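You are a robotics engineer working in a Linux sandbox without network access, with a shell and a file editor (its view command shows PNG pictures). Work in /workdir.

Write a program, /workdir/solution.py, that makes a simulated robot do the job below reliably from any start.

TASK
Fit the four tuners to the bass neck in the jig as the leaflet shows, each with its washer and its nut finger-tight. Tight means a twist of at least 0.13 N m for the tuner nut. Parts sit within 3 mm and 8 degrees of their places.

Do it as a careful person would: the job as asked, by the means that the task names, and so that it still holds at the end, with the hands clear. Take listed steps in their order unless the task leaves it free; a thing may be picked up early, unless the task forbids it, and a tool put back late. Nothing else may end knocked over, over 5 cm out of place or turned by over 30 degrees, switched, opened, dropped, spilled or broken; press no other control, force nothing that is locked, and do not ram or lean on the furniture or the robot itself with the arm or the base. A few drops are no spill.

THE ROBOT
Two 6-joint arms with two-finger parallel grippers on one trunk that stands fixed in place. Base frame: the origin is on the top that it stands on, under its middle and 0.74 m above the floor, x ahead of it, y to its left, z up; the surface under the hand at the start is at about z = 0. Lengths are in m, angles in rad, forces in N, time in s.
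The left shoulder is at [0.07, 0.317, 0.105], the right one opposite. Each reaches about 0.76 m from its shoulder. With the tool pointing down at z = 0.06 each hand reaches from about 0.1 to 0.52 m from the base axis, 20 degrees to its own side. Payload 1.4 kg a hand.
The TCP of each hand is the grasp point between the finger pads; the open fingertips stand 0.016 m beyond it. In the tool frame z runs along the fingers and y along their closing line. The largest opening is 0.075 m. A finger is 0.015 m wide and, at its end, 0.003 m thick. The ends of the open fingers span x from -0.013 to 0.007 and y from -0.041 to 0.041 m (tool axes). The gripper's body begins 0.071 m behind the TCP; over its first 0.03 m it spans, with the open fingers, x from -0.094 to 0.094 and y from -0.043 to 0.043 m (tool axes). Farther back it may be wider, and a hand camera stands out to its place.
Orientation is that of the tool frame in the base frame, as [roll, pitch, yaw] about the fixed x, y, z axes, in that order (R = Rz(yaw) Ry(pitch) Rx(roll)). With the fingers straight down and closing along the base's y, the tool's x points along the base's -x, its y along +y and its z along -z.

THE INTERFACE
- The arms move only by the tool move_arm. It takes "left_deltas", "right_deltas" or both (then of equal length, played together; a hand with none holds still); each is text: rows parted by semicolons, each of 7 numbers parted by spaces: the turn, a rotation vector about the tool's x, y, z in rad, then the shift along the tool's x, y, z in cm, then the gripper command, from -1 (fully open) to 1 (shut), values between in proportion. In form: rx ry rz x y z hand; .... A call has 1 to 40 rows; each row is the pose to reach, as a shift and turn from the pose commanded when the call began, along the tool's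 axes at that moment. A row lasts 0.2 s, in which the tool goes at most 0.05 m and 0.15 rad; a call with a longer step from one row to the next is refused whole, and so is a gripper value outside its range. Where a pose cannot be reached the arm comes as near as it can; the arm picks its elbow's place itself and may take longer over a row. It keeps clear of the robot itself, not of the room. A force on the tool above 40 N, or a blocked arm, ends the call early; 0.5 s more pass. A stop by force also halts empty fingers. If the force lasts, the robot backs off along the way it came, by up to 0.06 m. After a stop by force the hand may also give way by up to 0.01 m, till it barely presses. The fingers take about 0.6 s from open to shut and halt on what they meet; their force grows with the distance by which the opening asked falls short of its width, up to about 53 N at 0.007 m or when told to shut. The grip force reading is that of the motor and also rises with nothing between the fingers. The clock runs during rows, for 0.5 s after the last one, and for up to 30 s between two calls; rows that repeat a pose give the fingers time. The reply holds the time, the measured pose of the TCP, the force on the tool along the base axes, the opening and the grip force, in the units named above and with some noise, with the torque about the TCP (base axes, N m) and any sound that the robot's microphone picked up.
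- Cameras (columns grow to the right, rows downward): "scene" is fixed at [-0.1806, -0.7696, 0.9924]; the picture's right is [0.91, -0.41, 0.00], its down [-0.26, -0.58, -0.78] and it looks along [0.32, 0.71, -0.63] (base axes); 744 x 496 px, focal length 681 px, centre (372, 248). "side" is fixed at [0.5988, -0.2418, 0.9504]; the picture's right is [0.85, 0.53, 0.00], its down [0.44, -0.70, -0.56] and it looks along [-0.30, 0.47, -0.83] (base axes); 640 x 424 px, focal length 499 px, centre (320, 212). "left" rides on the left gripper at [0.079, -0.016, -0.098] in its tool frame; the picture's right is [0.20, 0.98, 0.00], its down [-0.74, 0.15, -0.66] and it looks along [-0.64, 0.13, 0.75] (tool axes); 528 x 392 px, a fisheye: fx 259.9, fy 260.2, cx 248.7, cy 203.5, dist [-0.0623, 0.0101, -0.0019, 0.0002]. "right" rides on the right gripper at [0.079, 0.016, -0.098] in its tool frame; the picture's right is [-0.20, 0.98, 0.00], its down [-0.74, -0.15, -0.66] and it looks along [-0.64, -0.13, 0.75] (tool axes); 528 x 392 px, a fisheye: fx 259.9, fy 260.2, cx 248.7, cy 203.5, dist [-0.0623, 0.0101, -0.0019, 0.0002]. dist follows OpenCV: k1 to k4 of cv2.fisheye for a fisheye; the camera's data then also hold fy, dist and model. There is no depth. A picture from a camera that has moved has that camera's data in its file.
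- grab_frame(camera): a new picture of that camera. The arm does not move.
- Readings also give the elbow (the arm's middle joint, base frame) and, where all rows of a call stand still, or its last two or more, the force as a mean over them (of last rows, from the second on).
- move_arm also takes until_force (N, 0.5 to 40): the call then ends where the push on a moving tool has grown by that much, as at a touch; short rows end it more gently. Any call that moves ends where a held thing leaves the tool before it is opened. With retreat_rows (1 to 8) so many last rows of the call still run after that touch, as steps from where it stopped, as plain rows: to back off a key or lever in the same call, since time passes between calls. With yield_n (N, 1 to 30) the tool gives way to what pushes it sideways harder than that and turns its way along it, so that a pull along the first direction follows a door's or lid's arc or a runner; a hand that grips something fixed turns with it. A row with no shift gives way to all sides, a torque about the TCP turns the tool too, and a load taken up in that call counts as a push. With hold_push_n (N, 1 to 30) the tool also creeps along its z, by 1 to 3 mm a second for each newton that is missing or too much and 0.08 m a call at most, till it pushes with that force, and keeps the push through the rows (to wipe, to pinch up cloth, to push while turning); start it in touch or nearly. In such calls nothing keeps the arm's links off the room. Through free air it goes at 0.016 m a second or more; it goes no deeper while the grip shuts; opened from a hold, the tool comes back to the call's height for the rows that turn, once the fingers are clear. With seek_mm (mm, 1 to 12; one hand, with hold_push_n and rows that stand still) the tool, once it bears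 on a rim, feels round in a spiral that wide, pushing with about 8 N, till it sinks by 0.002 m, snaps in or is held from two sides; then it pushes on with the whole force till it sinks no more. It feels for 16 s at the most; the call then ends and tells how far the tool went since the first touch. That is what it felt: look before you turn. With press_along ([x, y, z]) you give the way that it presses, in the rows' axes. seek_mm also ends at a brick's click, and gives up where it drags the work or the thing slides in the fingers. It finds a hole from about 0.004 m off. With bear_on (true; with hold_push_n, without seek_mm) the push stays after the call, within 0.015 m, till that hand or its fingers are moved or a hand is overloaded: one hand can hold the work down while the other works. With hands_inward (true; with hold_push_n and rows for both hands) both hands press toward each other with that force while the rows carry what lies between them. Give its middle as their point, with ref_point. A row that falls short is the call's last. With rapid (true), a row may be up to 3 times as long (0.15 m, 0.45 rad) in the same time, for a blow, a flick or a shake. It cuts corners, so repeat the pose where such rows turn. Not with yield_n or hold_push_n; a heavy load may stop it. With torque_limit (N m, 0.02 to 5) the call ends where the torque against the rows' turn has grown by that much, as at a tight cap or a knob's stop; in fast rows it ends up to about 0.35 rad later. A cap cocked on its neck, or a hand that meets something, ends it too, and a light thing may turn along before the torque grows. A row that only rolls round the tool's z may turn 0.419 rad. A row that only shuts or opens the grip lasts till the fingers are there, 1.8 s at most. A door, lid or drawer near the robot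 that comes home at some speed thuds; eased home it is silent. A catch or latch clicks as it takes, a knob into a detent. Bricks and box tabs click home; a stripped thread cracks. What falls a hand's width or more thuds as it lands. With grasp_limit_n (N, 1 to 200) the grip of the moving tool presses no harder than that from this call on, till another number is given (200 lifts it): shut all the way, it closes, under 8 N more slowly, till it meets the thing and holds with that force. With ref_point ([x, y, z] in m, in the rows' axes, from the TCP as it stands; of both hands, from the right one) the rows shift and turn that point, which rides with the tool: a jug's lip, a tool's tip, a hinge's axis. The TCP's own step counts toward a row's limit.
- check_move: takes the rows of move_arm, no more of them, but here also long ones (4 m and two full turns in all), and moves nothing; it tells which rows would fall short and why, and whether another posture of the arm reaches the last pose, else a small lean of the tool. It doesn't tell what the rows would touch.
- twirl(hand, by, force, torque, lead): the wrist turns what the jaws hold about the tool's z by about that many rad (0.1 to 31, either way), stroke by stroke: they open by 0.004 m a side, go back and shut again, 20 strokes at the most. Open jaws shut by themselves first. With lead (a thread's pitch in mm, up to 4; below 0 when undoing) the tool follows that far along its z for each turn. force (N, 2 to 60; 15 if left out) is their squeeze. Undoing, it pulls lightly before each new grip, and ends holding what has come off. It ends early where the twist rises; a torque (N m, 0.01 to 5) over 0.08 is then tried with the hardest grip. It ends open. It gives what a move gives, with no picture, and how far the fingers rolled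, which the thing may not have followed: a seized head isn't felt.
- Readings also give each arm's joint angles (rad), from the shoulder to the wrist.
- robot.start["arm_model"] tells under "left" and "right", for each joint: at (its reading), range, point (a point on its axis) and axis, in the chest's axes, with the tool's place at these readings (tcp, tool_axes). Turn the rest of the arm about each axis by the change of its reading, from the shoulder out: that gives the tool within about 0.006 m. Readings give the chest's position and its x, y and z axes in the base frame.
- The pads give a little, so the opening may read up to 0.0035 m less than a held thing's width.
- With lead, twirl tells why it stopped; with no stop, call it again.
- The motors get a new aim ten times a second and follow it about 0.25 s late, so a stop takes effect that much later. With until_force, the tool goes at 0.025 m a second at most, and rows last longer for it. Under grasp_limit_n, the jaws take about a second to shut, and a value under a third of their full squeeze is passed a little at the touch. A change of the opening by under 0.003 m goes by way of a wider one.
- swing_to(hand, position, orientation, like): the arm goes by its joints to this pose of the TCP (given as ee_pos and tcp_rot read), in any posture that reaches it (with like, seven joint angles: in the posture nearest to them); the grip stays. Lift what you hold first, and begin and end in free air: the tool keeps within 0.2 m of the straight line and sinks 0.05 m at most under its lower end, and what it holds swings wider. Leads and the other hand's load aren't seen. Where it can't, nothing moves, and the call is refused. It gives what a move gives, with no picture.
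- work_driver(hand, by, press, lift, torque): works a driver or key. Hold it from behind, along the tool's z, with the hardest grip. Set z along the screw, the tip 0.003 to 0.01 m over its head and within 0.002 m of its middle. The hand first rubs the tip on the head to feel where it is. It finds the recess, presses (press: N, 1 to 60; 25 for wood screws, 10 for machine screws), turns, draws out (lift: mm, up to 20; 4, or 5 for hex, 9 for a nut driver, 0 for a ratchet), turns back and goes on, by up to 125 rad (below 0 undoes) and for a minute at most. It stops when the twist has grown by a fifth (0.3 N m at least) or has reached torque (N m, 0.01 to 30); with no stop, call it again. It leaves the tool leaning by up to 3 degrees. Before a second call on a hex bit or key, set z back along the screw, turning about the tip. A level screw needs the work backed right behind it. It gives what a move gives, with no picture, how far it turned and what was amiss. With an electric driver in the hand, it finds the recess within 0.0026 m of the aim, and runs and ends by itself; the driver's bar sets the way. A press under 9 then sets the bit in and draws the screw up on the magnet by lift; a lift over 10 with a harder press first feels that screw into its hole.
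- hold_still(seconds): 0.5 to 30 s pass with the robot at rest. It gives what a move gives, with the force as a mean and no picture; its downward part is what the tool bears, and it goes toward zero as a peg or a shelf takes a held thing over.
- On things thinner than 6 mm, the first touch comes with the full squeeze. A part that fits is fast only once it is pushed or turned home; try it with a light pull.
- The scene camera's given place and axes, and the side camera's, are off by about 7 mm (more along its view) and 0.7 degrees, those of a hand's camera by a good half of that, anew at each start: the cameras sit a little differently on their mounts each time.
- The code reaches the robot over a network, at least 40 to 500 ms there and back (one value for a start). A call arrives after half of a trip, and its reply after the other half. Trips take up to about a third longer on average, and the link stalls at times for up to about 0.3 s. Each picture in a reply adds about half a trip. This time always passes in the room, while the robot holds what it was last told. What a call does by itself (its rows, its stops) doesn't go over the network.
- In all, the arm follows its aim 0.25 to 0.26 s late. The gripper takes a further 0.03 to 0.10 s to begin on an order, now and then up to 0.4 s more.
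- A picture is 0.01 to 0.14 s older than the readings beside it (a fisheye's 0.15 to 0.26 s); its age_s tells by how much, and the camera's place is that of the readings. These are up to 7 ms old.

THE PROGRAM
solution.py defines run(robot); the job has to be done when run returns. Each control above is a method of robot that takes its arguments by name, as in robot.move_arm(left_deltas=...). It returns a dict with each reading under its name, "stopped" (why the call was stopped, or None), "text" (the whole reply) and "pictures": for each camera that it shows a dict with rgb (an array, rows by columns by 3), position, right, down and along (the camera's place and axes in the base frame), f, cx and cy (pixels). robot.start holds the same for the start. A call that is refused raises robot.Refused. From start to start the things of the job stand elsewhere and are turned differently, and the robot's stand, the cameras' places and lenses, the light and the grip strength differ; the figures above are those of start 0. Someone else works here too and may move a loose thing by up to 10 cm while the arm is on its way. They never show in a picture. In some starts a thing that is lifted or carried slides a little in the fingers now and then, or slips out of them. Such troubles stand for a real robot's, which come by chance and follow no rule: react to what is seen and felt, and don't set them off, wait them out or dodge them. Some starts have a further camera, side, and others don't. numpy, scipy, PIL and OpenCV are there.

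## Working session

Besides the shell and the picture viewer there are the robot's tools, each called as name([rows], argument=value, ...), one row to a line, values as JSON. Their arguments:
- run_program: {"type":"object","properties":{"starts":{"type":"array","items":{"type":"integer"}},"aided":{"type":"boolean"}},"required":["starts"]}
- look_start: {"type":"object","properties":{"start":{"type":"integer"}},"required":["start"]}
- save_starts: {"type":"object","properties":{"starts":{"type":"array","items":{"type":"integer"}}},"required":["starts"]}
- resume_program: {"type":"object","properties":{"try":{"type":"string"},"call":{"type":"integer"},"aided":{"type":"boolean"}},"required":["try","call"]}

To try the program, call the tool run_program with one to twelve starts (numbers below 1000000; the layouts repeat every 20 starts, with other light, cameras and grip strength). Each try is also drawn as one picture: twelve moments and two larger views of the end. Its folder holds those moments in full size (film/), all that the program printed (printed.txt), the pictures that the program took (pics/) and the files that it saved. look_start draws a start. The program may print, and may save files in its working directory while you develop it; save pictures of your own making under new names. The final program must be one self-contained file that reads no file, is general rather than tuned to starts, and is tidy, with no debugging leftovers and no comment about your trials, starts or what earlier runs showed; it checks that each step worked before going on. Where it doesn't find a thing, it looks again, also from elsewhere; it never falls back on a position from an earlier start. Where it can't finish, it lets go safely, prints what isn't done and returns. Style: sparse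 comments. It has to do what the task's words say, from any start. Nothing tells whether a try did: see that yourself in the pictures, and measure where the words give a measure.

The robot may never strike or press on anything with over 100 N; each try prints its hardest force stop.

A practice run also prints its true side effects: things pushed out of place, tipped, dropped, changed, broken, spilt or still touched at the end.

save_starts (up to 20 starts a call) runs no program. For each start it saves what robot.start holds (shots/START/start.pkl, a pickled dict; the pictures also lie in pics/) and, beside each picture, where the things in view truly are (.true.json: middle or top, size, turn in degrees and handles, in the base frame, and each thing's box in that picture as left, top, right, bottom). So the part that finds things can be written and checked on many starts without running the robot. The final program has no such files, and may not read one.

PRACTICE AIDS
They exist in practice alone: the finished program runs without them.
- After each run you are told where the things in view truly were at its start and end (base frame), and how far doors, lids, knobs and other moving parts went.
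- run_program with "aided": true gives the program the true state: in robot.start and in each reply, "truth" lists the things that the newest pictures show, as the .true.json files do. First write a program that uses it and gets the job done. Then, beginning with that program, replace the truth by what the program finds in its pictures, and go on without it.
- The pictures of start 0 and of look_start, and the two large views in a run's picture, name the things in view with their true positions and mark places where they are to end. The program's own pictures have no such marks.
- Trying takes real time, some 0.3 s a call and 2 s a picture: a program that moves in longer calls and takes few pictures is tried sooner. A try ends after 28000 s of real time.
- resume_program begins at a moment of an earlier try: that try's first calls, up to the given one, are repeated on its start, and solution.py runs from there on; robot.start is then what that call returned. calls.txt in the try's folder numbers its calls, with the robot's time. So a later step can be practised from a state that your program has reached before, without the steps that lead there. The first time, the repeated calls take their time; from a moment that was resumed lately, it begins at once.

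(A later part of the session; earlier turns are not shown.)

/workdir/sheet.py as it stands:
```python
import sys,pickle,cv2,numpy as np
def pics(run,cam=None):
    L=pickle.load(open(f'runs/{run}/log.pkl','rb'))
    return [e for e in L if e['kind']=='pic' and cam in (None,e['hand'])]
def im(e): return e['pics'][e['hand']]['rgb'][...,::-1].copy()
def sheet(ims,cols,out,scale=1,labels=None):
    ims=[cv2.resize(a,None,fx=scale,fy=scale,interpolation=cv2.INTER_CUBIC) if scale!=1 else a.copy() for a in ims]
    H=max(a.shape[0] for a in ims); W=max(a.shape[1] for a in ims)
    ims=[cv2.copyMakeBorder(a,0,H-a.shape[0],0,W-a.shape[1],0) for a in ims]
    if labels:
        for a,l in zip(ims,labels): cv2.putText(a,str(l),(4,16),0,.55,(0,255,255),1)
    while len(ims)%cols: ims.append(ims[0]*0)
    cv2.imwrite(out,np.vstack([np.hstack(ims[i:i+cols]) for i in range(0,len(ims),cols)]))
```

```bash
cd /workdir; head -40 runs/025_start61/log.txt | cut -c1-200; ls runs/025_start61 runs/025_start61/pics | head -40; cat tmp/pp.py
```

```text
[5 9] right jig [ 240. -152.] 0.84
[5 9] look right {'jig'}  [-0.8 10.3  1.7 -3.6  0.5 -1.3]
[7 12] look right {'jig'}  [-8.8  2.5 -0.1  0.2 -0.   0. ]
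[9 15] look right {'jig'}  [-1.4 -3.   0.  -0.1 -0.2 -0. ]
[11 18] look right {'jig'}  [ 3.6 -1.2  1.3 -0.1 -0.2 -0.2]
[11 18] neck [ 466.3 -153.4] 0.88
[11 18] board [361.7  50.9] 0.8
[13 23] look right {'board', 'jig'}  [ 1.2  0.7  1.  -0.  -0.2 -0. ]
[15 26] look right {'neck', 'board', 'jig'}  [ 1.1 -0.6  0.5  0.  -0.1 -0.1]
[17 28] look right {'neck', 'board', 'jig'}  [ 0.4 -0.7 -0.2  0.  -0.  -0. ]
[19 32] look right {'neck', 'board', 'jig'}  [ 0.7  0.3  0.3  0.1 -0.2  0. ]
[22 39] left jig [ 252. -200.] 0.78
[22 39] look left set() {'neck', 'board', 'jig'} [0. 0. 0. 0. 0. 0.]
[24 44] left jig [ 236. -196.] 0.67
[24 44] look left set() {'neck', 'board', 'jig'} [0. 0. 0. 0. 0. 0.]
[26 50] left jig [ 244. -192.] 0.74
[26 50] look left set() {'board', 'jig'} [0. 0. 0. 0. 0. 0.]
[26 50] Trouble: the jig is not to be seen.
[27 53] MARK recover
[30 60] right jig [ 240. -152.] 0.84
[30 60] look right {'neck', 'board', 'jig'}  [ 0.8  0.3  0.3  0.2 -0.2  0. ]
[32 64] look right {'jig'}  [ 0.3  0.2  0.1  0.  -0.1  0. ]
[34 67] look right {'jig'}  [ 0.1 -0.1  0.   0.  -0.  -0. ]
[36 70] look right {'jig'}  [ 0.7 -0.3  0.5  0.1 -0.1 -0. ]
[36 70] neck [ 467.2 -153.9] 0.99
[36 70] board [362.   50.7] 0.96
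[38 74] look right {'board', 'jig'}  [-0.   0.2  0.2 -0.  -0.   0.1]
[40 77] look right {'neck', 'board', 'jig'}  [ 0.4 -0.3  0.2  0.  -0.1 -0.1]
[42 80] look right {'neck', 'board', 'jig'}  [ 0.1 -0.2 -0.2  0.   0.  -0. ]
[44 84] look right {'neck', 'board', 'jig'}  [ 0.4 -0.2  0.1  0.  -0.1 -0. ]
[47 91] left jig [ 240. -200.] 0.77
[47 91] look left set() {'neck', 'board', 'jig'} [0. 0. 0. 0. 0. 0.]
[49 97] left jig [ 240. -196.] 0.65
[49 97] look left set() {'neck', 'board', 'jig'} [0. 0. 0. 0. 0. 0.]
[51 102] left jig [ 244. -192.] 0.74
[51 102] look left set() {'board', 'jig'} [0. 0. 0. 0. 0. 0.]
[51 102] Trouble: the jig is not to be seen.
[52 106] MARK recover
[55 112] right jig [ 240. -152.] 0.86
[55 112] look right {'neck', 'board', 'jig'}  [ 0.4  0.1  0.2  0.1 -0.1  0. ]
runs/025_start61:
calls.txt
ck_1002.4.pkl
ck_105.8.pkl
ck_156.6.pkl
ck_206.4.pkl
ck_256.9.pkl
ck_306.2.pkl
ck_355.3.pkl
ck_406.1.pkl
ck_454.6.pkl
ck_502.6.pkl
ck_53.2.pkl
ck_552.4.pkl
ck_602.9.pkl
ck_651.6.pkl
ck_700.8.pkl
ck_750.0.pkl
ck_800.3.pkl
ck_851.9.pkl
ck_902.6.pkl
ck_951.9.pkl
film
film.png
log.txt
pics
printed.txt
solution.py
tap.pkl

runs/025_start61/pics:
000_left.json
000_left.png
000_right.json
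000_right.png
000_scene.json
000_scene.png
000_side.json
000_side.png
006_right.json
"""pp.py run n n n ... : sheet of the pictures taken at/after these calls"""
import sys; sys.path.insert(0,'/workdir')
import tap,cv2
from sheet import sheet
run=sys.argv[1]; ns=[int(a) for a in sys.argv[2:]]; ims=[]
for i,(n,kw,r) in enumerate(tap.load(run)):
    if i in ns and not isinstance(r,str):
        for k,p in r.get('pictures',{}).items():
            a=p['rgb'][...,::-1].copy(); cv2.putText(a,f'{i} {k}',(4,16),0,.6,(0,255,255),2); ims.append(cv2.resize(a,(528,392))); 
            if i==0: print(k,p['position'])
    if i>max(ns): break
sheet(ims,3,'v/a.png')
```

```bash
cd /workdir; cat src/b_view.py src/c_estimate.py
```

```text
# ---------------------------------------------------------------- pictures

TABLE, BRIGHT, DARK, METAL, PALE = range(5)
FINE = .5  # the weight of repeating edges, which count only once the fit is close
ALWAYS, NEAR, FAR = (-1, 1), (.12, 1), (-1, -.03)


def ramp(x, a, b):
    return np.clip((x - a) / (b - a), 0, 1)


def sample(image, uv):
    flatter = uv.astype(np.float32).reshape(len(uv), -1, 2)
    out = cv2.remap(image, flatter[..., 0], flatter[..., 1], cv2.INTER_LINEAR)
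    return out.reshape(uv.shape[:-1] + image.shape[2:])


class View:
    """A picture with its camera; colours are taken relative to the table's green."""

    def __init__(self, picture):
        self.T = frame(picture['position'])
        self.T[:3, :3] = Rotation.from_matrix(np.c_[picture['right'], picture['down'], picture['along']]).as_matrix()
        self.focal = np.array([picture['f'], picture.get('fy', picture['f'])])
        self.centre = np.array([picture['cx'], picture['cy']])
        self.dist = picture.get('dist') if picture.get('model') == 'fisheye' else None
        rgb = cv2.GaussianBlur(picture['rgb'].astype(np.float32), (0, 0), .7)
        log = np.log(rgb + 4)
        green = (log[..., 1] - log[..., 0] > .12) & (log[..., 1] - log[..., 2] > .05) & (rgb[..., 1] > 35)
        log -= np.median(log[green], 0) if green.sum() > 500 else np.log([105, 130, 100])
        self.light, self.red, self.blue = log.mean(2), log[..., 0] - log[..., 1], log[..., 2] - log[..., 1]
        self.table = ramp(self.red, .2, .08) * ramp(self.light, -1.5, -1.1)
        self.wood = ramp(self.blue, -.02, -.1) * ramp(self.red, .1, .25)
        self.grey = ramp(self.red, .05, .22) * ramp(self.red, .62, .48) * ramp(self.blue, -.12, .04)
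        self.metal = self.grey * ramp(self.light, -.9, -.5)
        self.brown = self.wood * ramp(self.red, .48, .56) * ramp(self.light, .1, -.1)
        self.pale = self.wood * ramp(self.red, .58, .5) * ramp(self.light, -.5, -.2)
        self.rose = ramp(self.red, .4, .5) * ramp(self.blue, -.14, -.06)
        self.layers = np.dstack([rgb, self.light]), np.dstack([self.red, self.metal, self.pale])
        self.clear = np.ones(self.light.shape, np.uint8)
        if self.dist is not None:
            self.clear = cv2.circle(0 * self.clear, tuple(map(int, self.centre)), int(1.03 * self.focal[0]), 1, -1)

    @property
    def eye(self):
        return self.T[:3, 3]

    def project(self, points):
        X = (points - self.eye) @ self.T[:3, :3]
        if self.dist is None:
            return X[..., :2] / np.maximum(X[..., 2:], 1e-3) * self.focal + self.centre
        r = norm(X[..., :2]) + 1e-12
        t = np.minimum(np.arctan2(r, X[..., 2]), 1.6)
        scale = t * np.polyval([*self.dist[::-1], 1], t * t) / r
        return X[..., :2] * scale[..., None] * self.focal + self.centre

    def sees(self, points):
        return sample(self.clear, self.project(points)) > 0

    def hide(self, points, margin=2):
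        """Marks the outline of a convex solid as being in the way."""
        pairs = (points[:, None] + points[None]).reshape(-1, 3) / 2
        hull = cv2.convexHull(self.project(pairs).round().astype(np.int32))
        cv2.fillConvexPoly(self.clear, hull, 0)
        cv2.polylines(self.clear, [hull], True, 0, 2 * margin + 1)

    def shaded(self):
        """The view with metal as dark as it may be in the hand's shadow."""
        view = copy.copy(self)
        view.metal = self.grey * ramp(self.light, -1.7, -1.2)
        view.layers = self.layers[0], np.dstack([self.red, view.metal, self.pale])
        return view

    def without(self, solids):
        view = copy.copy(self)
        view.clear = self.clear.copy()
        for solid in solids:
            if (self.eye[2] - solid[:, 2]).min() > .01 or ((solid - self.eye) @ self.T[:3, 2]).min() > 0:
                view.hide(solid)
        return view

    def edges(self, shape, T, reach, masked=True):
        """Finds the shape's edges within `reach` pixels: points, normals, pixels (far off if none), weights."""
        X, along, out = at(T, shape[:, :3]), shape[:, 3:6] @ T[:3, :3].T, shape[:, 6:9] @ T[:3, :3].T
        ray = self.eye - X
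        facing = (out * ray).sum(1) / norm(ray)
        uv = self.project(X)
        size = np.array(self.clear.shape[::-1])
        keep = ((facing >= shape[:, 10]) & (facing <= shape[:, 11]) & (norm(ray) < .42) & (ray[:, 2] > .3 * norm(ray))
                & (uv > 4).all(1) & (uv < size - 5).all(1))
        if masked:
            keep &= sample(self.clear, uv) > 0
        if not keep.any():
            return X[:0], uv[:0], uv[:0], facing[:0]
        X, uv, kind = X[keep], uv[keep], shape[keep, 9:10]
        tangent = self.project(X + along[keep] * 1e-4) - uv
        tangent /= norm(tangent)[:, None] + 1e-12
        normal = tangent[:, ::-1] * [1, -1]
        normal *= np.sign(((self.project(X + out[keep] * 1e-4) - uv) * normal).sum(1))[:, None]
        s = np.arange(-reach - 2.5, reach + 2.51, .5)
        line = uv[:, None] + s[:, None] * normal[:, None]
        profile = np.dstack([sum(sample(layer, line + k * tangent[:, None]) for k in (-.8, 0, .8)) / 3
                             for layer in self.layers])
        step, s = profile[:, :-8] - profile[:, 8:], s[4:-4]
        likeness = np.clip(np.choose(kind.astype(int), [step[..., 4] / .25 * (profile[:, 8:, 4] < .12), step[..., 3] / .5,
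                                                        -step[..., 3] / .5, step[..., 5] / .7, step[..., 6] / .7]), 0, 1)
        colour = step[..., :3] / (norm(step[..., :3])[..., None] + 1e-6)
        slope = np.maximum(((profile[:, 3:-5, :3] - profile[:, 5:-3, :3]) * colour).sum(2), 0)
        peak = (slope[:, 1:-1] >= slope[:, :-2]) & (slope[:, 1:-1] > slope[:, 2:])
        merit = peak * (likeness * np.sqrt(slope) * np.exp(-.8 * (s / reach) ** 2))[:, 1:-1]
        i, j = np.arange(len(X)), merit.argmax(1) + 1
        a, b, c = slope[i, j - 1], slope[i, j], slope[i, j + 1]
        hit = uv + (s[j] + np.clip((a - c) / np.minimum(a - 2 * b + c, -1e-6), -1, 1) / 4)[:, None] * normal
        found = (merit.max(1) > 0) & (b > 3) & (likeness[i, j] > .35) & (sample(self.clear, hit) >= masked)
        return X, normal, np.where(found[:, None], hit, uv + 99 * normal), shape[keep, 12] * (.5 + likeness[i, j] / 2)

    def misses(self, X, normal, hit):
        """Pixels by which points miss their edges, and how that changes as the points move."""
        uv = self.project(X + np.r_[np.zeros((1, 3)), np.eye(3) * 1e-5][:, None])
        return ((uv[0] - hit) * normal).sum(1), ((uv[1:] - uv[0]) * normal).sum(2).T * 1e5

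    def plan(self, layer, area, z, cell):
        """The layer as seen from above on the level z; rows run along x. Also where it is known."""
        x, y = np.meshgrid(np.arange(area[0], area[1], cell), np.arange(area[2], area[3], cell), indexing='ij')
        X = np.dstack([x, y, np.full_like(x, z)])
        uv = self.project(X)
        known = (sample(self.clear, uv) > 0) & (self.eye[2] - z > .4 * norm(X - self.eye))
        return sample(layer.astype(np.float32), uv), known


def levers(X, slope, T):
    return np.c_[slope, np.cross(X - T[:3, 3], slope)]


def trust(miss, weight, reach):
    scale = max(.15 * reach, .4)
    return .3 * weight * (abs(miss) < 50) / (scale ** 2 + miss ** 2)


def share(miss, weight):
    """The share of the edge points that agree, and how many there are."""
    return weight @ (abs(miss) < 1) / max(weight.sum(), 1), weight.sum()


def fit(views, shape, T, spread, reaches=(6, 4, 3, 2, 2)):
    """Moves a shape onto its edges. Returns its pose and the share of edge points that agree."""
    start, prior = T, np.diag(1 / np.square(spread))
    for reach in reaches:
        A, b, good, seen = prior.copy(), prior @ gap(start, T), 0, 0
        for view in views:
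            X, normal, hit, weight = view.edges(shape, T, reach)
            miss, slope = view.misses(X, normal, hit)
            J, w = levers(X, slope, T), trust(miss, weight, 1.5 * reach)
            A, b = A + J.T @ (J * w[:, None]), b - J.T @ (w * miss)
            good, seen = good + np.prod(share(miss, weight)), seen + weight.sum()
        T = nudged(T, np.linalg.solve(A, b))
    return T, good / max(seen, 8)


def best(fits):
    return max(fits, key=lambda pair: pair[1])


# ---------------------------------------------------------------- shapes (mm)
# One row an edge point: place, tangent, outward way, kind, the facings that show it, weight.

def edge(a, b, n, kind, facing=ALWAYS, out=None, weight=1., trim=.1):
    a, b = np.array(a, float), np.array(b, float)
    t = (b - a) / norm(b - a)
    s = trim + (1 - 2 * trim) * (np.arange(n) + .5) / n
    rest = np.r_[t, (t[1], -t[0], 0) if out is None else out, kind, facing, weight]
    return np.c_[(a + s[:, None] * (b - a)) * MM, np.tile(rest, (n, 1))]


def outline(corners, z, counts, kind, facing=ALWAYS, **more):
    ends = zip(corners, np.roll(corners, -1, 0), np.broadcast_to(counts, len(corners)))
    return np.vstack([edge([*a, z], [*b, z], n, kind, facing, **more) for a, b, n in ends if n])


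def circle(x, y, z, r, n, kind, facing=ALWAYS, weight=1., inward=False):
    out = ring(1, n)
    return np.c_[(r * out + [x, y, z]) * MM, ring(1, n, 0, np.pi / 2), -out if inward else out,
                 np.tile(np.r_[kind, facing, weight], (n, 1))]


def finger_shape(width):
    w, rows = width / 2 / MM, []
    for s in (-1, 1):
        rows += [edge([6.5, s * (w + 3.25), 13], [6.4, s * (w + 6.1), -3], 10, DARK, out=[0, s, 0], trim=0),
                 edge([6.6, s * (w + 6.8), -10], [6.6, s * (w + 15.05), -30], 10, DARK, out=[0, s, 0], trim=0),
                 edge([-7, s * (w - .25), 13], [-37.5, s * (w + 1.5), -20], 14, DARK, out=[0, -s, 0], trim=0),
                 edge([6.05, s * (w + 1.2), 16], [6.05, s * (w + 1.8), 16], 3, DARK, out=[.7, 0, .7], weight=2)]
    return np.vstack(rows)


def hand_solids(width):
    w = width / 2 / MM
    tip = np.r_[prism(box(-4, 6.5, w, w + 3), 16, 16), prism(box(-26, 6.5, w, w + 6.5), -8, -8)]
    shank = np.r_[tip[8:], prism(box(-68, 7, w, w + 27), -71, -54)]
    return [s * [MM, k * MM, MM] for s in (tip, shank) for k in (-1, 1)] + [prism(box(-94, 25, -60, 60), -90, -71) * MM]


# The jig and the neck share their origin: the middle between the four posts, y toward the heel.
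POCKET_FLOOR, HEAD_TOP, WASHER_SEAT = .012, .014, .015
JIG_HEAD, JIG_BAR, CRADLE = box(-48.1, 48.1, -73, 74.1), box(-20.1, 20.1, 74.1, 401), box(-42, 42, 399, 453)
HEAD = np.array([(-43.6, -60.4), (-37.6, -67.3), (-12.9, -74.2), (38.6, -51.5), (43.8, -42.6), (42.2, 58.4),
                 (24.2, 81.2), (-24.2, 81.2), (-41.9, 52.5)])
BOARD = box(-37.9, 37.9, -80, 80)
HOLES = [(s * 24, v + s * 11) for v in (-29, 29) for s in (1, -1)]
PEGS = [(-19, v) for v in (-60, -20, 20, 60)]


def jig_shape():
    rows = [outline(JIG_HEAD, 16, (14, 22, 0, 22), TABLE, FAR, trim=.04),
            outline(JIG_HEAD, 0, (14, 22, 0, 22), TABLE, NEAR, trim=.04, weight=.3)]
    for s in (-1, 1):
        for z, bar, facing, weight in ((16, 9.2, FAR, 1), (0, 0, NEAR, .3)):
            rows += [edge([s * 24, 74.1, z], [s * 48.1, 74.1, z], 3, TABLE, facing, [0, 1, 0], weight),
                     edge([s * 20.1, 85, bar], [s * 20.1, 381, bar], 40, TABLE, facing, [s, 0, 0], weight, 0)]
        for v in (-29, 29):
            arrow = [(s * 38.2, v - s * 6.5), (s * 47.1, v), (s * 38.2, v + s * 6.5)]
            rows.append(outline(arrow, 16, (4, 4, 5), BRIGHT, trim=.15))
    return np.vstack(rows)


def neck_shape(holes):
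    rows = [circle(x, y, 14, 7.5, 12, PALE, inward=True) for x, y in HOLES if holes]
    rows.append(outline(HEAD, 14, (0, 5, 10, 0, 16, 5, 0, 6, 16), PALE, FAR, trim=.12))
    rows.append(edge([-22, 453.5, 28], [22, 453.5, 28], 6, TABLE, FAR, [0, 1, 0]))
    frets = 101.2 + 534.3 * (1 - 2 ** (-np.arange(20) / 12))
    for s in (-1, 1):
        rows.append(edge([s * 20.2, 101.2, 28], [s * 27.3, 453.5, 28], 45, TABLE, FAR, [s, 0, 0], trim=.02))
        rows += [edge([-20, v + s * 1.5, 28.5], [20, v + s * 1.5, 28.5], 4, BRIGHT, out=[0, s, 0], weight=FINE)
                 for v in frets[1:19]]
    rows += [circle(0, frets[k - 1:k + 1].mean(), 28, 2.75, 8, BRIGHT) for k in (3, 5, 7, 9, 15, 17)]
    return np.vstack(rows)


def board_shape():
    return np.r_[outline(BOARD, 7.7, (10, 20, 10, 20), TABLE, FAR, trim=.04),
                 outline(BOARD, 0, (10, 20, 10, 20), TABLE, NEAR, trim=.04, weight=.3)]


# Colour patches by which the large things are first found: layer, corners, weight.
LOOKS = {
    'jig': [('brown', JIG_HEAD, 1.5), ('brown', box(-18, 18, 75, 400), 1),
            ('table', box(-68, -52, -90, 90), 1), ('table', box(52, 68, -90, 90), 1),
            ('table', box(-50, 50, -93, -77), 2), ('table', box(-45, -24, 80, 390), .5),
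            ('table', box(24, 45, 80, 390), .5)],
    'neck': [('pale', [(-15, -68), (15, -68), (42, -45), (42, 58), (20, 95), (-20, 95), (-42, 58), (-42, -45)], 1),
             ('rose', [(-19, 105), (19, 105), (26, 452), (-26, 452)], 1),
             ('table', box(-65, -48, -80, 70), .7), ('table', box(-30, 30, -92, -74), 1.5),
             ('table', box(-50, -33, 95, 470), .5), ('table', box(-30, 30, 460, 480), 1.5)],
    'board': [('pale', box(-5, 37, -79, 79), 1), ('pale', box(-37, -5, -79, 79), .3),
              ('table', box(-54, -41, -90, 90), 1), ('table', box(41, 54, -90, 90), 1),
              ('table', box(-40, 40, -97, -84), 2), ('table', box(-40, 40, 84, 97), 2)]}
AREA = (.04, .64, -.42, .72)


def search(views, name, z, cell=.004):
    """The best place for a large thing's colour patches, and how well they fit there (1 at best)."""
    maps = {}
    for layer in {patch[0] for patch in LOOKS[name]}:
        plans = [view.plan(getattr(view, layer), AREA, z, cell) for view in views]
        maps[layer] = sum((2 * seen - 1) * known for seen, known in plans) / np.maximum(sum(k for _, k in plans), 1)
    found = []
    for yaw in np.arange(-30, 31, 2) * DEG:
        patches = [(layer, at(flat(0, 0, 0, yaw), prism(corners, 0, 0))[:, 1::-1] * MM / cell, weight)
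                   for layer, corners, weight in LOOKS[name]]
        corners = np.vstack([patch[1] for patch in patches])
        low, high = np.floor(corners.min(0)).astype(int), np.ceil(corners.max(0)).astype(int)
        kernels = {layer: np.zeros((high - low + 1)[::-1], np.float32) for layer in maps}
        for layer, corners, weight in patches:
            cv2.fillConvexPoly(kernels[layer], cv2.convexHull((corners - low).round().astype(np.int32)), weight)
        score = sum(cv2.filter2D(maps[layer].astype(np.float32), -1, kernels[layer], anchor=tuple(map(int, -low)),
                                 borderType=cv2.BORDER_CONSTANT) for layer in maps)
        score /= sum(kernel.sum() for kernel in kernels.values())
        i, j = np.unravel_index(score.argmax(), score.shape)
        found.append((flat(AREA[0] + i * cell, AREA[2] + j * cell, 0, yaw), score[i, j]))
    return best(found)
# ---------------------------------------------------------------- where hands and large things truly are

class Landmark:
    def __init__(self, slots):
        self.slots, self.origin, self.shape = slots, None, None


class Estimate:
    """Kalman filter over both arms' errors and the poses of the neck and the peg board.

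    The jig stays where it was first seen; the robot's stand takes up that first error.
    """

    def __init__(self):
        self.x = np.zeros(78)
        self.cov = np.diag(np.r_[SPREAD, SPREAD, np.full(18, MM)] ** 2)
        stand = np.zeros((78, 3))
        for first, side in ((6, 1), (36, -1)):
            stand[[first, first + 1, first + 5]] = [[.015, 0, .07 * (.3 * side - .1)], [0, .015, -.013], [0, 0, .07]]
        self.cov += stand @ stand.T
        self.random = np.random.default_rng(0)
        self.marks = {name: Landmark(slice(60 + 6 * i, 66 + 6 * i)) for i, name in enumerate(('jig', 'neck', 'board'))}

    def pose(self, name):
        mark = self.marks[name]
        return nudged(mark.origin, self.x[mark.slots])

    def place(self, name, T, shape, spread=(.006, .006, 1e-5, 1e-5, 1e-5, .04)):
        mark = self.marks[name]
        mark.origin, mark.shape = T, shape
        self.x[mark.slots] = self.cov[mark.slots] = self.cov[:, mark.slots] = 0
        self.cov[mark.slots, mark.slots] = np.diag(np.square(spread))

    def moved(self, arm, travel):
        keep = np.exp(-travel / .05)
        i = np.arange(78)[arm.slots][DRIFT]
        self.x[i] *= keep
        self.cov[i] *= keep[:, None]
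        self.cov[:, i] *= keep
        self.cov[i, i] += (1 - keep ** 2) * SPREAD[DRIFT] ** 2

    def update(self, arm, view, fingers=False, seed=None):
        """Fits the camera to the edges in view and returns the names of the things that agreed with it.

        `seed` is where the jig seems to be, if that is far from where it is.
        """
        before, info = self.x.copy(), np.linalg.inv(self.cov)
        frames = arm.frames(before[arm.slots])
        nearby = [arm.frames(before[arm.slots] + step) for step in np.eye(30) * 1e-6]
        d_tool, d_camera = (np.array([gap(near[k], frames[k]) for near in nearby]).T * 1e6 for k in (0, 1))
        shapes = {name: mark.shape for name, mark in self.marks.items() if mark.shape is not None}
        if fingers:
            shapes = {'fingers': finger_shape(arm.width)}

        def compare(name, reach, pairs=None):
            tool, view.T = arm.frames(self.x[arm.slots])
            T, shape = tool if fingers else self.pose(name), shapes[name]
            X, normal, hit, weight = pairs or view.edges(shape[(shape[:, 12] != FINE) | (reach < 4)], T, reach, not fingers)
            miss, slope = view.misses(X, normal, hit)
            J = np.zeros((len(X), 78))
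            J[:, arm.slots] = -levers(X, slope, view.T) @ d_camera
            if fingers:
                J[:, arm.slots] += levers(X, slope, T) @ d_tool
            else:
                J[:, self.marks[name].slots] = levers(X, slope, T)
            return miss, J, weight

        def descend(start, reaches):
            self.x = start.copy()
            for turn in range(12):
                A, b, agreement = info.copy(), info @ (before - self.x), {}
                for name, reach in reaches.items():
                    reach = max(2.5, reach * .8 ** turn)
                    miss, J, weight = compare(name, reach)
                    w = trust(miss, weight, reach)
                    A, b, agreement[name] = A + J.T @ (J * w[:, None]), b - J.T @ (w * miss), share(miss, weight)
                self.x += np.linalg.solve(A, b)
                if max(reaches.values()) * .8 ** turn < 1.6:
                    break
            worst, support = min(agreement, key=agreement.get), sum(map(np.prod, agreement.values()))
            if agreement[worst][0] > (.75 if fingers else .5):
                enough = fingers or support > 6 * max(reaches.values()) - 12
                return (support, self.x, A, set(reaches)) if enough else nothing
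            rest = {name: reach for name, reach in reaches.items() if name != worst}
            return descend(start, rest) if rest else nothing

        result = nothing = (0, before, info, set())
        reaches, view.T, start = {}, frames[1], before
        if seed is not None:
            corners = np.repeat(prism(JIG_HEAD, 0, 16) * MM, 2, 0)
            pairs = at(self.pose('jig'), corners), np.tile(np.eye(2), (8, 1)), view.project(at(seed, corners)), None
            miss, J, _ = compare('jig', 0, pairs)
            self.x = start = before - np.linalg.solve(info + J.T @ J / 9, J.T @ miss / 9)
        for name in shapes:
            J = compare(name, 2)[1]
            if len(J) > 8:
                reaches[name] = np.clip(3.5 * np.sqrt(np.median(((J @ self.cov) * J).sum(1))), 3, 18 if fingers else 12)
        for attempt in range((40 if fingers else 12) if reaches else 0):
            offset = 2 * self.random.multivariate_normal(np.zeros(78), self.cov, method='cholesky') if attempt else 0
            result = max(result, descend(start + offset, reaches), key=lambda result: result[0])
            if len(result[3]) == len(reaches) or (result[3] and max(reaches.values()) < 4):
                break
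        self.x, self.cov = result[1], np.linalg.inv(result[2])
        view.T = arm.frames(self.x[arm.slots])[1]
        view.missed = set(reaches) - result[3]
        return result[3]
```

```bash
cd /workdir; export OMP_NUM_THREADS=1 OPENBLAS_NUM_THREADS=1; python tmp/pp.py 025_start61 0 5 22 24 26; cat src/d_arm.py; cat rp.py
```

```text
scene [-0.079  -0.3421  0.8347]
right [ 0.3226 -0.2785  0.22  ]
left [0.3206 0.2794 0.2107]
side [ 0.5867 -0.6355  1.1066]
# ---------------------------------------------------------------- moving an arm

FRICTION = np.array([5, 10, 8, 6, 5, 6.5]) * MM
STIFFNESS = np.array([80, 80, 80, 30, 30, 30.])
DROOP = np.array([0, 2, 1.5, 0, 0, 0]) * MM
SHAKE = np.array([5, 10, -10, 9, 3, 8]) * MM
OPEN, SPARE, TIP, CAMERA = .075, .012, np.array([0, 0, .016]), (.079, 0, -.098)


class Stopped(Trouble):
    """The robot ended a move early."""


def paced(side, way, pace):
    """Rows of joint aims along the waypoints, easing in and out."""
    dense = np.vstack([np.linspace(a, b, 8, endpoint=False) for a, b in zip(way, way[1:])] + [way[-1]])
    poses = [forward(side, q) for q in dense]
    steps = np.array([gap(B, A) for A, B in zip(poses, poses[1:])])
    clock = np.r_[0, np.cumsum(np.maximum(norm(steps[:, :3]) / .04, norm(steps[:, 3:]) / .13) + 1e-9)] / pace
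    n = int(clock[-1]) + 3
    speed = np.minimum(np.minimum(np.arange(1, n + 1), np.arange(n, 0, -1)), 2.5)
    times = np.cumsum(speed) / speed.sum() * clock[-1]
    return list(np.array([np.interp(times, clock, joint) for joint in dense.T]).T)


class Arm:
    def __init__(self, job, name):
        self.job, self.name = job, name
        self.side = 1 if name == 'right' else -1
        self.slots = slice(0, 30) if name == 'right' else slice(30, 60)
        self.q = None
        self.note(job.robot.start)
        self.aim, self.opening, self.home = self.q.copy(), OPEN, self.reading[:3, 3] - root(self.side)
        self.offsets, self.adrift = [], False
        self.carry(None)

    def carry(self, part, hold=None):
        self.part, self.hold, self.droop = part, hold, DROOP

    def note(self, reply):
        self.reading = frame(reply[self.name + '_ee_pos'],
                             Rotation.from_euler('xyz', reply[self.name + '_tcp_rot']).as_rotvec())
        q, self.q = self.q, backward(self.side, self.reading)
        if q is not None:
            self.job.estimate.moved(self, np.maximum(abs(self.q - q) - .002, 0))
        self.width = reply[self.name + '_width']
        self.force = np.array(reply.get(self.name + '_mean force', reply[self.name + '_force']))  # log
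        self.twist = reply[self.name + '_torque'][2]

    def frames(self, error):
        tool = true_tool(self.side, self.q, self.aim - self.q, error)
        return tool, tool @ camera_mount(self.side) @ frame(error[:3], error[3:6])

    @property
    def tool(self):
        return self.frames(self.job.estimate.x[self.slots])[0]

    @property
    def foot(self):
        return root(self.side) + self.job.estimate.x[self.slots][BASE][:3]

    def reach(self, points):
        return norm((points - self.foot)[..., :2])

    def joints(self, T):
        """The joint readings at which the tool truly stands at T."""
        aim = T
        for _ in range(3):
            true = true_tool(self.side, backward(self.side, aim), np.zeros(6), self.job.estimate.x[self.slots])
            aim = nudged(aim, gap(T, true))
        return backward(self.side, aim)

    def leaned(self, T, margin=.05):
        """T, leaned outward as far as the wrist needs."""
        out = T[:3, 3] - self.foot
        axis = np.array([out[1], -out[0], 0]) / norm(out[:2])
        for lean in np.arange(0, 1, .04):
            leaning = nudged(T, np.r_[0, 0, 0, axis * lean])
            if room(self.joints(leaning)) > margin:
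                return leaning
        raise Trouble('a place is out of reach')

    def outward(self, p):
        return np.arctan2(*(p - self.foot)[1::-1])

    def aim_for(self, q, push=0):
        """The aim at which the joints rest at q while the tool bears its load and pushes with this force."""
        T, force = forward(self.side, q), push + UP * (self.part.kind.weight if self.part else 0)
        rates = np.array([forward(self.side, q + step)[:3, 3] - T[:3, 3] for step in np.eye(6) * 1e-6]) * 1e6
        return q - self.droop + rates @ force / STIFFNESS

    def play(self, path, **options):
        for first in range(0, len(path), 40):
            rows, base = path[first:first + 40], inv(forward(self.side, self.aim))
            steps = [gap(base @ forward(self.side, q), np.eye(4)) for q in rows]
            text = ';'.join(' '.join(f'{x:.5f}' for x in (*s[3:], *100 * s[:3], 1 - 2 * self.opening / OPEN))
                            for s in steps)
            reply = self.job.call('move_arm', **{self.name + '_deltas': text}, **options)
            self.aim = rows[-1]
            if reply['stopped'] or 'out of reach' in reply['text']:
                for arm in self.job.arms:
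                    arm.aim, arm.adrift = arm.q.copy(), True
                log([line[:150] for line in reply['text'].split('\n') if 'reach' in line], self.force)
                raise Stopped(f"the {self.name} arm stopped: {reply['stopped'] or 'out of reach'}")
        return reply

    def anchor(self):
        """Sets the robot's own aim anew, which an early stop has left uncertain."""
        if self.adrift:
            T, self.adrift, self.droop = forward(self.side, self.aim), False, DROOP
            self.job.call('swing_to', hand=self.name, position=T[:3, 3].tolist(), like=np.insert(self.q, 2, 0).tolist(),
                          orientation=Rotation.from_matrix(T[:3, :3]).as_euler('xyz').tolist())

    def grip(self, opening):
        self.opening = opening
        self.play([self.aim])

    def follow(self, *legs, pace=1., push=0, **options):
        """Goes through the poses of each leg; the aims lead the joints by their friction."""
        q, path = self.q, [self.aim]
        for poses in legs:
            way = [q] + [self.joints(T) for T in poses]
            if min(map(room, way[1:])) < min(room(q), 0) - .02:
                raise Trouble('a place is out of reach')
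            if abs(way[-1] - q).max() > .002 or np.any(push):
                aims = [self.aim_for(b, push) + FRICTION * np.tanh((b - a) / .004) for a, b in zip(way, way[1:])]
                path += paced(self.side, path[-1:] + aims, pace)
            q = way[-1]
        self.play(path[1:] + path[-1:], **options)

    def straight(self, T, start=None):
        start = self.tool if start is None else start
        twist = gap(T, start)
        n = int(max(norm(twist[:3]) / .015, norm(twist[3:]) / .05)) + 1
        return [nudged(start, twist * (i + 1) / n) for i in range(n)]

    def line(self, T, pace=.4, push=0):
        self.follow(self.straight(T), pace=pace, push=push)

    def miss(self, T, point=TIP):
        return at(self.tool, point) - at(T, point)

    def shake(self, aim, size=1., rows=12):
        """A fading tremble about an aim, which frees the joints from their friction."""
        tremble = [aim + SHAKE * size * s * (-1) ** i for i, s in enumerate(np.linspace(2, .3, rows))]
        self.play(paced(self.side, [self.aim, aim], .4)[1:-1] + tremble + [aim] * 2)

    def settle(self, T, within=.001, point=TIP, tries=3):
        for _ in range(tries):
            goal = self.joints(T)
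            self.shake(self.aim_for(goal))
            self.droop = self.droop + .4 * np.clip(self.q - goal, -.01, .01)
            log(' settle', self.miss(T, point) / MM, self.droop / MM)
            if norm(self.miss(T, point) * [1, 1, .6]) < within:
                return
        self.adrift |= norm(self.miss(T, point)) > .003

    def take(self, picture):
        view = View(picture)
        seen = view.T @ inv(camera_mount(self.side))
        self.offsets.append(self.reading[:3, 3] - seen[:3, 3])
        self.q = backward(self.side, frame(np.median(self.offsets, 0)) @ seen)
        view.T = self.frames(self.job.estimate.x[self.slots])[1]
        return view

    @property
    def holds(self):
        return self.part is not None and self.width > .45 * self.part.kind.width

    def hull(self, T):
        """The outermost points of the hand, its camera and the wrist."""
        wrist = at(T, -TCP)
        corners = at(T, [(-.094, -.043, -.071), (-.094, .043, -.071), (0, -.06, -.07), (0, .06, -.07), (.11, 0, -.09)])
        return np.r_[corners, at(flat(*wrist, self.outward(wrist)), [(.085, -.03, 0), (.085, .03, 0)])]

    def cramped(self, T):
        """Whether the hand would come too near the arm's own foot or the trunk."""
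        camera, trunk = at(T, CAMERA), (self.job.right.foot + self.job.left.foot) / 2 - (.06, 0, 0)
        return (self.reach(at(T, -TCP)) < .148 or (self.reach(camera) < .095 and camera[2] < .2)
                or (T[2, 3] < .08 and norm((self.hull(T) - trunk)[:, :2]).min() < .085))

    def solids(self):
        return [at(self.tool, solid) for solid in hand_solids(self.width)]
"""dev only: replay a run offline with the current code; keeps every look"""
import core,tap,sys,os
from viz import *
np.set_printoptions(precision=1,suppress=True,linewidth=170,legacy='1.25')
def replay(run,fn=None,quiet=True):
    R=tap.Replay(run); src=f'/workdir/runs/{run}/from.txt'; b=tap.undump(open(src).read(),vars(core),R) if os.path.exists(src) else core.Job(R); core.mark=lambda j,w:j.call('hold_still',seconds=.5); b.looks=[]; look=b.look
    core.print=core.log=(lambda *a,**k:None) if quiet else (lambda *a,**k:print(f'[{R.n}]',*a))
    def keep(arm,*a,**k):
        T0=arm.tool; v=look(arm,*a,**k); v.arm=arm; v.tool=arm.tool; v.jump=gap(arm.tool,T0)*np.repeat([1000,57.3],3); v.n=R.n; v.x=b.estimate.x.copy(); v.rgb=np.clip(v.layers[0][...,:3],0,255).astype('u1')
        v.items=[(m.shape,b.estimate.pose(n)) for n,m in b.estimate.marks.items() if m.shape is not None]; v.parts=[copy.copy(p) for p in b.parts]; b.looks.append(v); return v
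    b.look=keep
    try: (fn or (lambda b:b.work()))(b)
    except tap.End as e: print('end of log',e)
    return b

import re
def own(run):
    exec(open(f'/workdir/runs/{run}/solution.py').read().split('\nimport sys, traceback')[0],vars(core))
def at_mark(run,n):
    """the job at the last MARK at or before call n, with a replay robot standing there"""
    marks=[(int(a),int(t)) for a,t in re.findall(r'^\[(\d+) (\d+)\] MARK',open(f'/workdir/runs/{run}/log.txt').read(),re.M) if int(a)<=n]
    R=tap.Replay(run)
    while R.n<marks[-1][0]:
        e=next(R._g)
        if not isinstance(e[2],str): R.n+=1; R.t=e[2].get('time_s',R.t)
    return tap.undump(f'/workdir/runs/{run}/ck_{R.t:.1f}.pkl',vars(core),R)
def upto(run,a,n,quiet=True):
    """replay from the mark before call a up to call n; returns the job with .looks"""
    try: b=at_mark(run,a); fn=b.work
    except IndexError: b=core.Job(tap.Replay(run)); fn=lambda:(b.wake(),b.work())
    R=b.robot; b.looks=[]; look=b.look; core.mark=lambda j,w:j.call('hold_still',seconds=.5)
    core.print=core.log=(lambda *a,**k:None) if quiet else (lambda *a,**k:print(f'[{R.n}]',*a))
    def keep(arm,*a,**k):
        v=look(arm,*a,**k); v.arm=arm; v.tool=arm.tool; v.n=R.n; v.rgb=np.clip(v.layers[0][...,:3],0,255).astype('u1')
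        v.items=[(m.shape,b.estimate.pose(n)) for n,m in b.estimate.marks.items() if m.shape is not None]; v.parts=[copy.copy(p) for p in b.parts]; b.looks.append(v)
        if R.n>=n: raise tap.End('done')
        return v
    b.look=keep
    try: fn()
    except tap.End as e: pass
    return b
```

View /workdir/v/a.png

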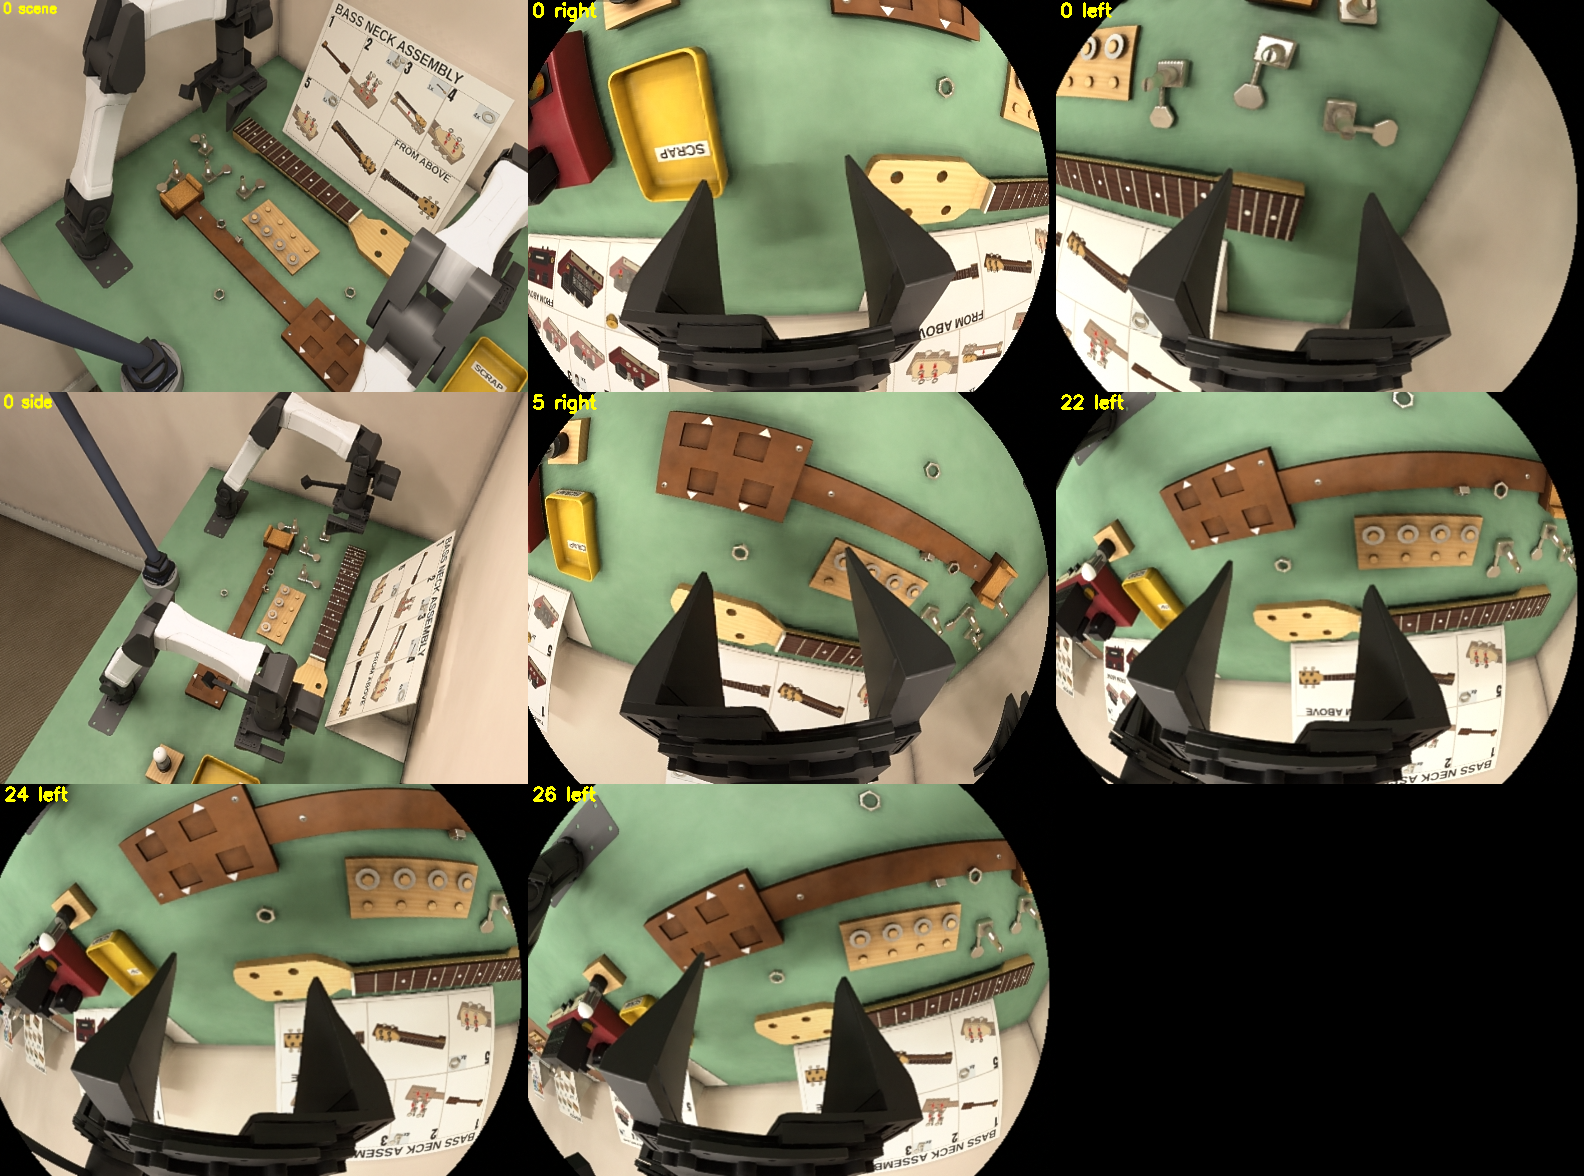

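```bash
cd /workdir; export OMP_NUM_THREADS=1 OPENBLAS_NUM_THREADS=1; cat src/a_geo.py; cat viz.py; cat tmp/lk.py
```

```text
"""Fits the four tuners to the bass neck in the jig, each with its washer and nut."""
import copy
from collections import Counter
from contextlib import suppress
from itertools import product

import cv2
import numpy as np
from scipy.spatial.transform import Rotation

MM = 1e-3
DEG = np.pi / 180
UP = np.array([0, 0, 1.])


def log(*words): pass  # log
def mark(job, what): pass  # log
def mm(twist): return twist * np.repeat([1000, 57.3], 3)  # log


class Trouble(Exception):
    """A step that did not work out."""


# ---------------------------------------------------------------- geometry

def frame(p=(0, 0, 0), turn=(0, 0, 0)):
    T = np.eye(4)
    T[:3, :3] = cv2.Rodrigues(np.array(turn, float))[0]
    T[:3, 3] = p
    return T


def flat(x, y, z=0., yaw=0.):
    return frame((x, y, z), (0, 0, yaw))


def raised(T, dz):
    return flat(0, 0, dz) @ T


def inv(T):
    return np.linalg.inv(T)


def at(T, points):
    return np.asarray(points, float) @ T[:3, :3].T + T[:3, 3]


def nudged(T, twist):
    """T shifted, and turned about its own origin, along the base axes."""
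    N = frame(turn=twist[3:]) @ T
    N[:3, 3] = T[:3, 3] + twist[:3]
    return N


def gap(A, B):
    """The twist that nudges B onto A."""
    R = A[:3, :3] @ B[:3, :3].T
    return np.r_[A[:3, 3] - B[:3, 3], Rotation.from_matrix(R).as_rotvec()]


def yaw_of(T):
    return np.arctan2(T[1, 0], T[0, 0])


def tilt_of(T):
    return np.arccos(min(1., abs(T[2, 2])))


def wrap(a, period=2 * np.pi):
    return (a + period / 2) % period - period / 2


def norm(v):
    return np.linalg.norm(v, axis=-1)


def apart(A, B):
    return norm(A[:2, 3] - B[:2, 3])


def ring(r, n, z=0., phase=0.):
    a = phase + np.arange(n) * 2 * np.pi / n
    return np.c_[r * np.cos(a), r * np.sin(a), np.full(n, z)]


def box(x0, x1, y0, y1):
    return np.array([(x0, y0), (x1, y0), (x1, y1), (x0, y1)])


def prism(corners, z0, z1):
    return np.array([(x, y, z) for z in (z0, z1) for x, y in corners])


FLIP = np.diag([-1., 1, -1, 1])


def down(p, heading=0., pitch=0.):
    """Tool pose with the fingers down; the hand camera looks along the heading."""
    return flat(*p, heading) @ frame(turn=(0, -pitch, 0)) @ FLIP


# ---------------------------------------------------------------- arm model

UPPER, FORE, WRIST = .264, np.array([.245, 0, .06]), .074
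TCP = np.array([.044, 0, .1663])
LOW = np.array([-2.583, -1.536, .45, -1.536, .035, -2.059])
HIGH = np.array([3.019, 2.059, 3.054, 1.536, 3.107, 2.059])


def root(side):
    return np.array([.06, -.3 * side, .105])


def forward(side, q, stretch=(0, 0)):
    a, b = q[1], q[1] + q[2] - np.pi / 2
    T = flat(*root(side), side * q[0]) @ flat(.02, 0)
    T = T @ frame((UPPER + stretch[0]) * np.array([np.sin(a), 0, np.cos(a)]), (0, b, 0))
    T = T @ frame(FORE + [stretch[1], 0, 0], (0, q[3] - np.pi / 2, 0))
    T = T @ frame((0, 0, -WRIST), (side * (np.pi / 2 - q[4]), 0, 0))
    return T @ flat(0, 0, 0, -side * q[5]) @ FLIP @ frame(TCP)


def backward(side, T):
    w = at(T, -TCP) - root(side)
    yaw = np.arctan2(w[1], w[0])
    M = flat(0, 0, 0, -yaw) @ T @ FLIP
    pitch, lean, roll = np.arctan2(M[0, 2], M[2, 2]), -np.arcsin(M[1, 2]), np.arctan2(M[1, 0], M[1, 1])
    r, z = norm(w[:2]) - .02 + WRIST * np.sin(pitch), w[2] + WRIST * np.cos(pitch)
    fore = norm(FORE)
    bend = np.arccos(np.clip((r * r + z * z - UPPER ** 2 - fore ** 2) / (2 * UPPER * fore), -1, 1))
    q1 = np.arctan2(r, z) - np.arctan2(fore * np.sin(bend), UPPER + fore * np.cos(bend))
    q2 = bend + np.arctan2(FORE[2], FORE[0])
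    return np.array([side * yaw, q1, q2, pitch + np.pi - q1 - q2, np.pi / 2 - side * lean, -side * roll])


def room(q):
    """How far the joints are from their nearest stop."""
    return min((q - LOW).min(), (HIGH - q).min())


# What the readings leave out: camera mount, arm base, joint zeros, sag, backlash, link lengths, drift.
BASE, ZERO, SAG, LASH, STRETCH, DRIFT = map(slice, (6, 12, 18, 21, 22, 24), (12, 18, 21, 22, 24, 30))
SPREAD = np.r_[2.7, 2.7, 5.5, 5, 5, 5, 4, 4, 3, 14, 14, 10, 5, 8, 5, 50, 50, 60, 10, 12, 12, .6, 2.5, 2.5,
               1, .8, .8, .8, .8, .8] * MM


def true_tool(side, q, strain, error):
    a, b = q[1], q[1] + q[2] - np.pi / 2
    c = b + q[3] - np.pi / 2
    elbow, fore = UPPER * np.sin(a), FORE[0] * np.cos(b) + FORE[2] * np.sin(b)
    wrist = -WRIST * np.sin(c)
    hand = -TCP[2] * np.sin(c) - TCP[0] * np.cos(c) * np.cos(q[5])
    lash = np.array([3.4 * MM + error[LASH][0], 0, 0, 0, .8 * MM, .8 * MM])
    q = q + error[ZERO] + error[DRIFT] - lash * np.tanh(strain / .004) - .04 * strain
    q[1:4] += (.03 + error[SAG]) * [elbow + (fore + wrist) * 2 / 3, fore + wrist, wrist + hand]
    foot = frame(root(side))
    return nudged(foot, error[BASE]) @ inv(foot) @ forward(side, q, error[STRETCH])


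def camera_mount(side):
    turn = (-.5152, -.6324, 1.6896) if side > 0 else (-.5998, -.4875, 1.3036)
    return frame((.0786, .0163 * side, -.0978), turn)
from core import *
from sheet import sheet
def draw(v,items,scale=2,rgb=None):
    rgb=v.layers[0][...,:3] if rgb is None else rgb
    a=cv2.resize(np.clip(rgb,0,255).astype('uint8')[...,::-1],None,fx=scale,fy=scale,interpolation=cv2.INTER_CUBIC)
    m=cv2.resize(v.clear,None,fx=scale,fy=scale,interpolation=cv2.INTER_NEAREST); a[cv2.morphologyEx(m,cv2.MORPH_GRADIENT,np.ones((2,2)))>0]=(255,80,0)
    for sh,T in items:
        X,n,hit,w=v.edges(sh,T,2.5); u=v.project(X)
        for p,h,ww in zip(u,hit,w): cv2.circle(a,tuple(np.round(scale*(p+.5)-.5).astype(int)),1 if scale<4 else 2,(0,255,255) if np.linalg.norm(p-h)<.9 else (0,0,255),-1)
    return a
def crop(a,v,p,scale,r):
    u=(scale*v.project(np.array(p,float))).astype(int); R=r*scale; b=cv2.copyMakeBorder(a,R,R,R,R,0); u=np.clip(u,0,np.array(a.shape[1::-1])-1); return b[u[1]:u[1]+2*R,u[0]:u[0]+2*R]
import pickle,json,glob
def views(st):
    L,P=pickle.load(open('/workdir/views.pkl','rb'))[st]; V=[]
    for d in L:
        v=View(d['pic']); v.T=d['T']; v.tool=d['tool']; v.hand=d['hand']; v.rgb=d['pic']['rgb']
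        for s in hand_solids(d['w']): v.hide(at(v.tool,s))
        V.append(v)
    return V,P
def truth(st,name):
    T={}
    for f in glob.glob(f'/workdir/shots/{st%20}/pics/*.true.json'):
        for t in json.load(open(f))['things']:
            if t['name']==name: T[tuple(t['centre'])]=t
    return list(T.values())
def top(v,T,z,x0,x1,y0,y1,res=.125,grid=5):
    x,y=np.meshgrid(np.arange(x0,x1,res),np.arange(y1,y0,-res)); uv=v.project(at(T,np.dstack([x,y,x*0+z])*MM)).astype('f4')
    a=cv2.remap(v.rgb,uv[...,0],uv[...,1],cv2.INTER_CUBIC)[...,::-1].copy()
    if grid:
        for gx in range(-500,500,grid):
            for gy in range(-500,500,grid):
                if x0<=gx<x1 and y0<gy<=y1: cv2.circle(a,(int((gx-x0)/res),int((y1-gy)/res)),2 if gx==0 or gy==0 else 1,(0,255,255) if gx%10==0 and gy%10==0 else (255,0,0),-1)
    return a
def toworld(st,P):
    nk=truth(st,'bass neck')[0]
    return P['neck']@inv(flat(*nk['centre'][:2],0,(nk['yaw']+90)*DEG)@flat(0,-.194))
"""lk.py run:n ... : the looks at these calls with the model edges drawn"""
import sys; sys.path.insert(0,'/workdir')
from rp import *
ims=[]
for a in sys.argv[1:]:
    run,ns=a.split(':'); ns=[int(n) for n in ns.split(',')]; own(run); b=upto(run,ns[0]-1,ns[-1])
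    for v in b.looks:
        if v.n in ns:
            m=v.without([s for p in v.parts for s in p.solids()]) if not os.environ.get('PARTS') else v
            im=draw(m,v.items+([(getattr(p.kind,'shape',None) if hasattr(p.kind,'shape') else p.kind.shapes[0],p.T) for p in v.parts] if os.environ.get('PARTS') else []),2); cv2.putText(im,f'{run[-3:]} {v.n}',(4,24),0,.8,(0,255,255),2); ims.append(im[:640,:1000])
sheet(ims,2,'v/a.png')
```

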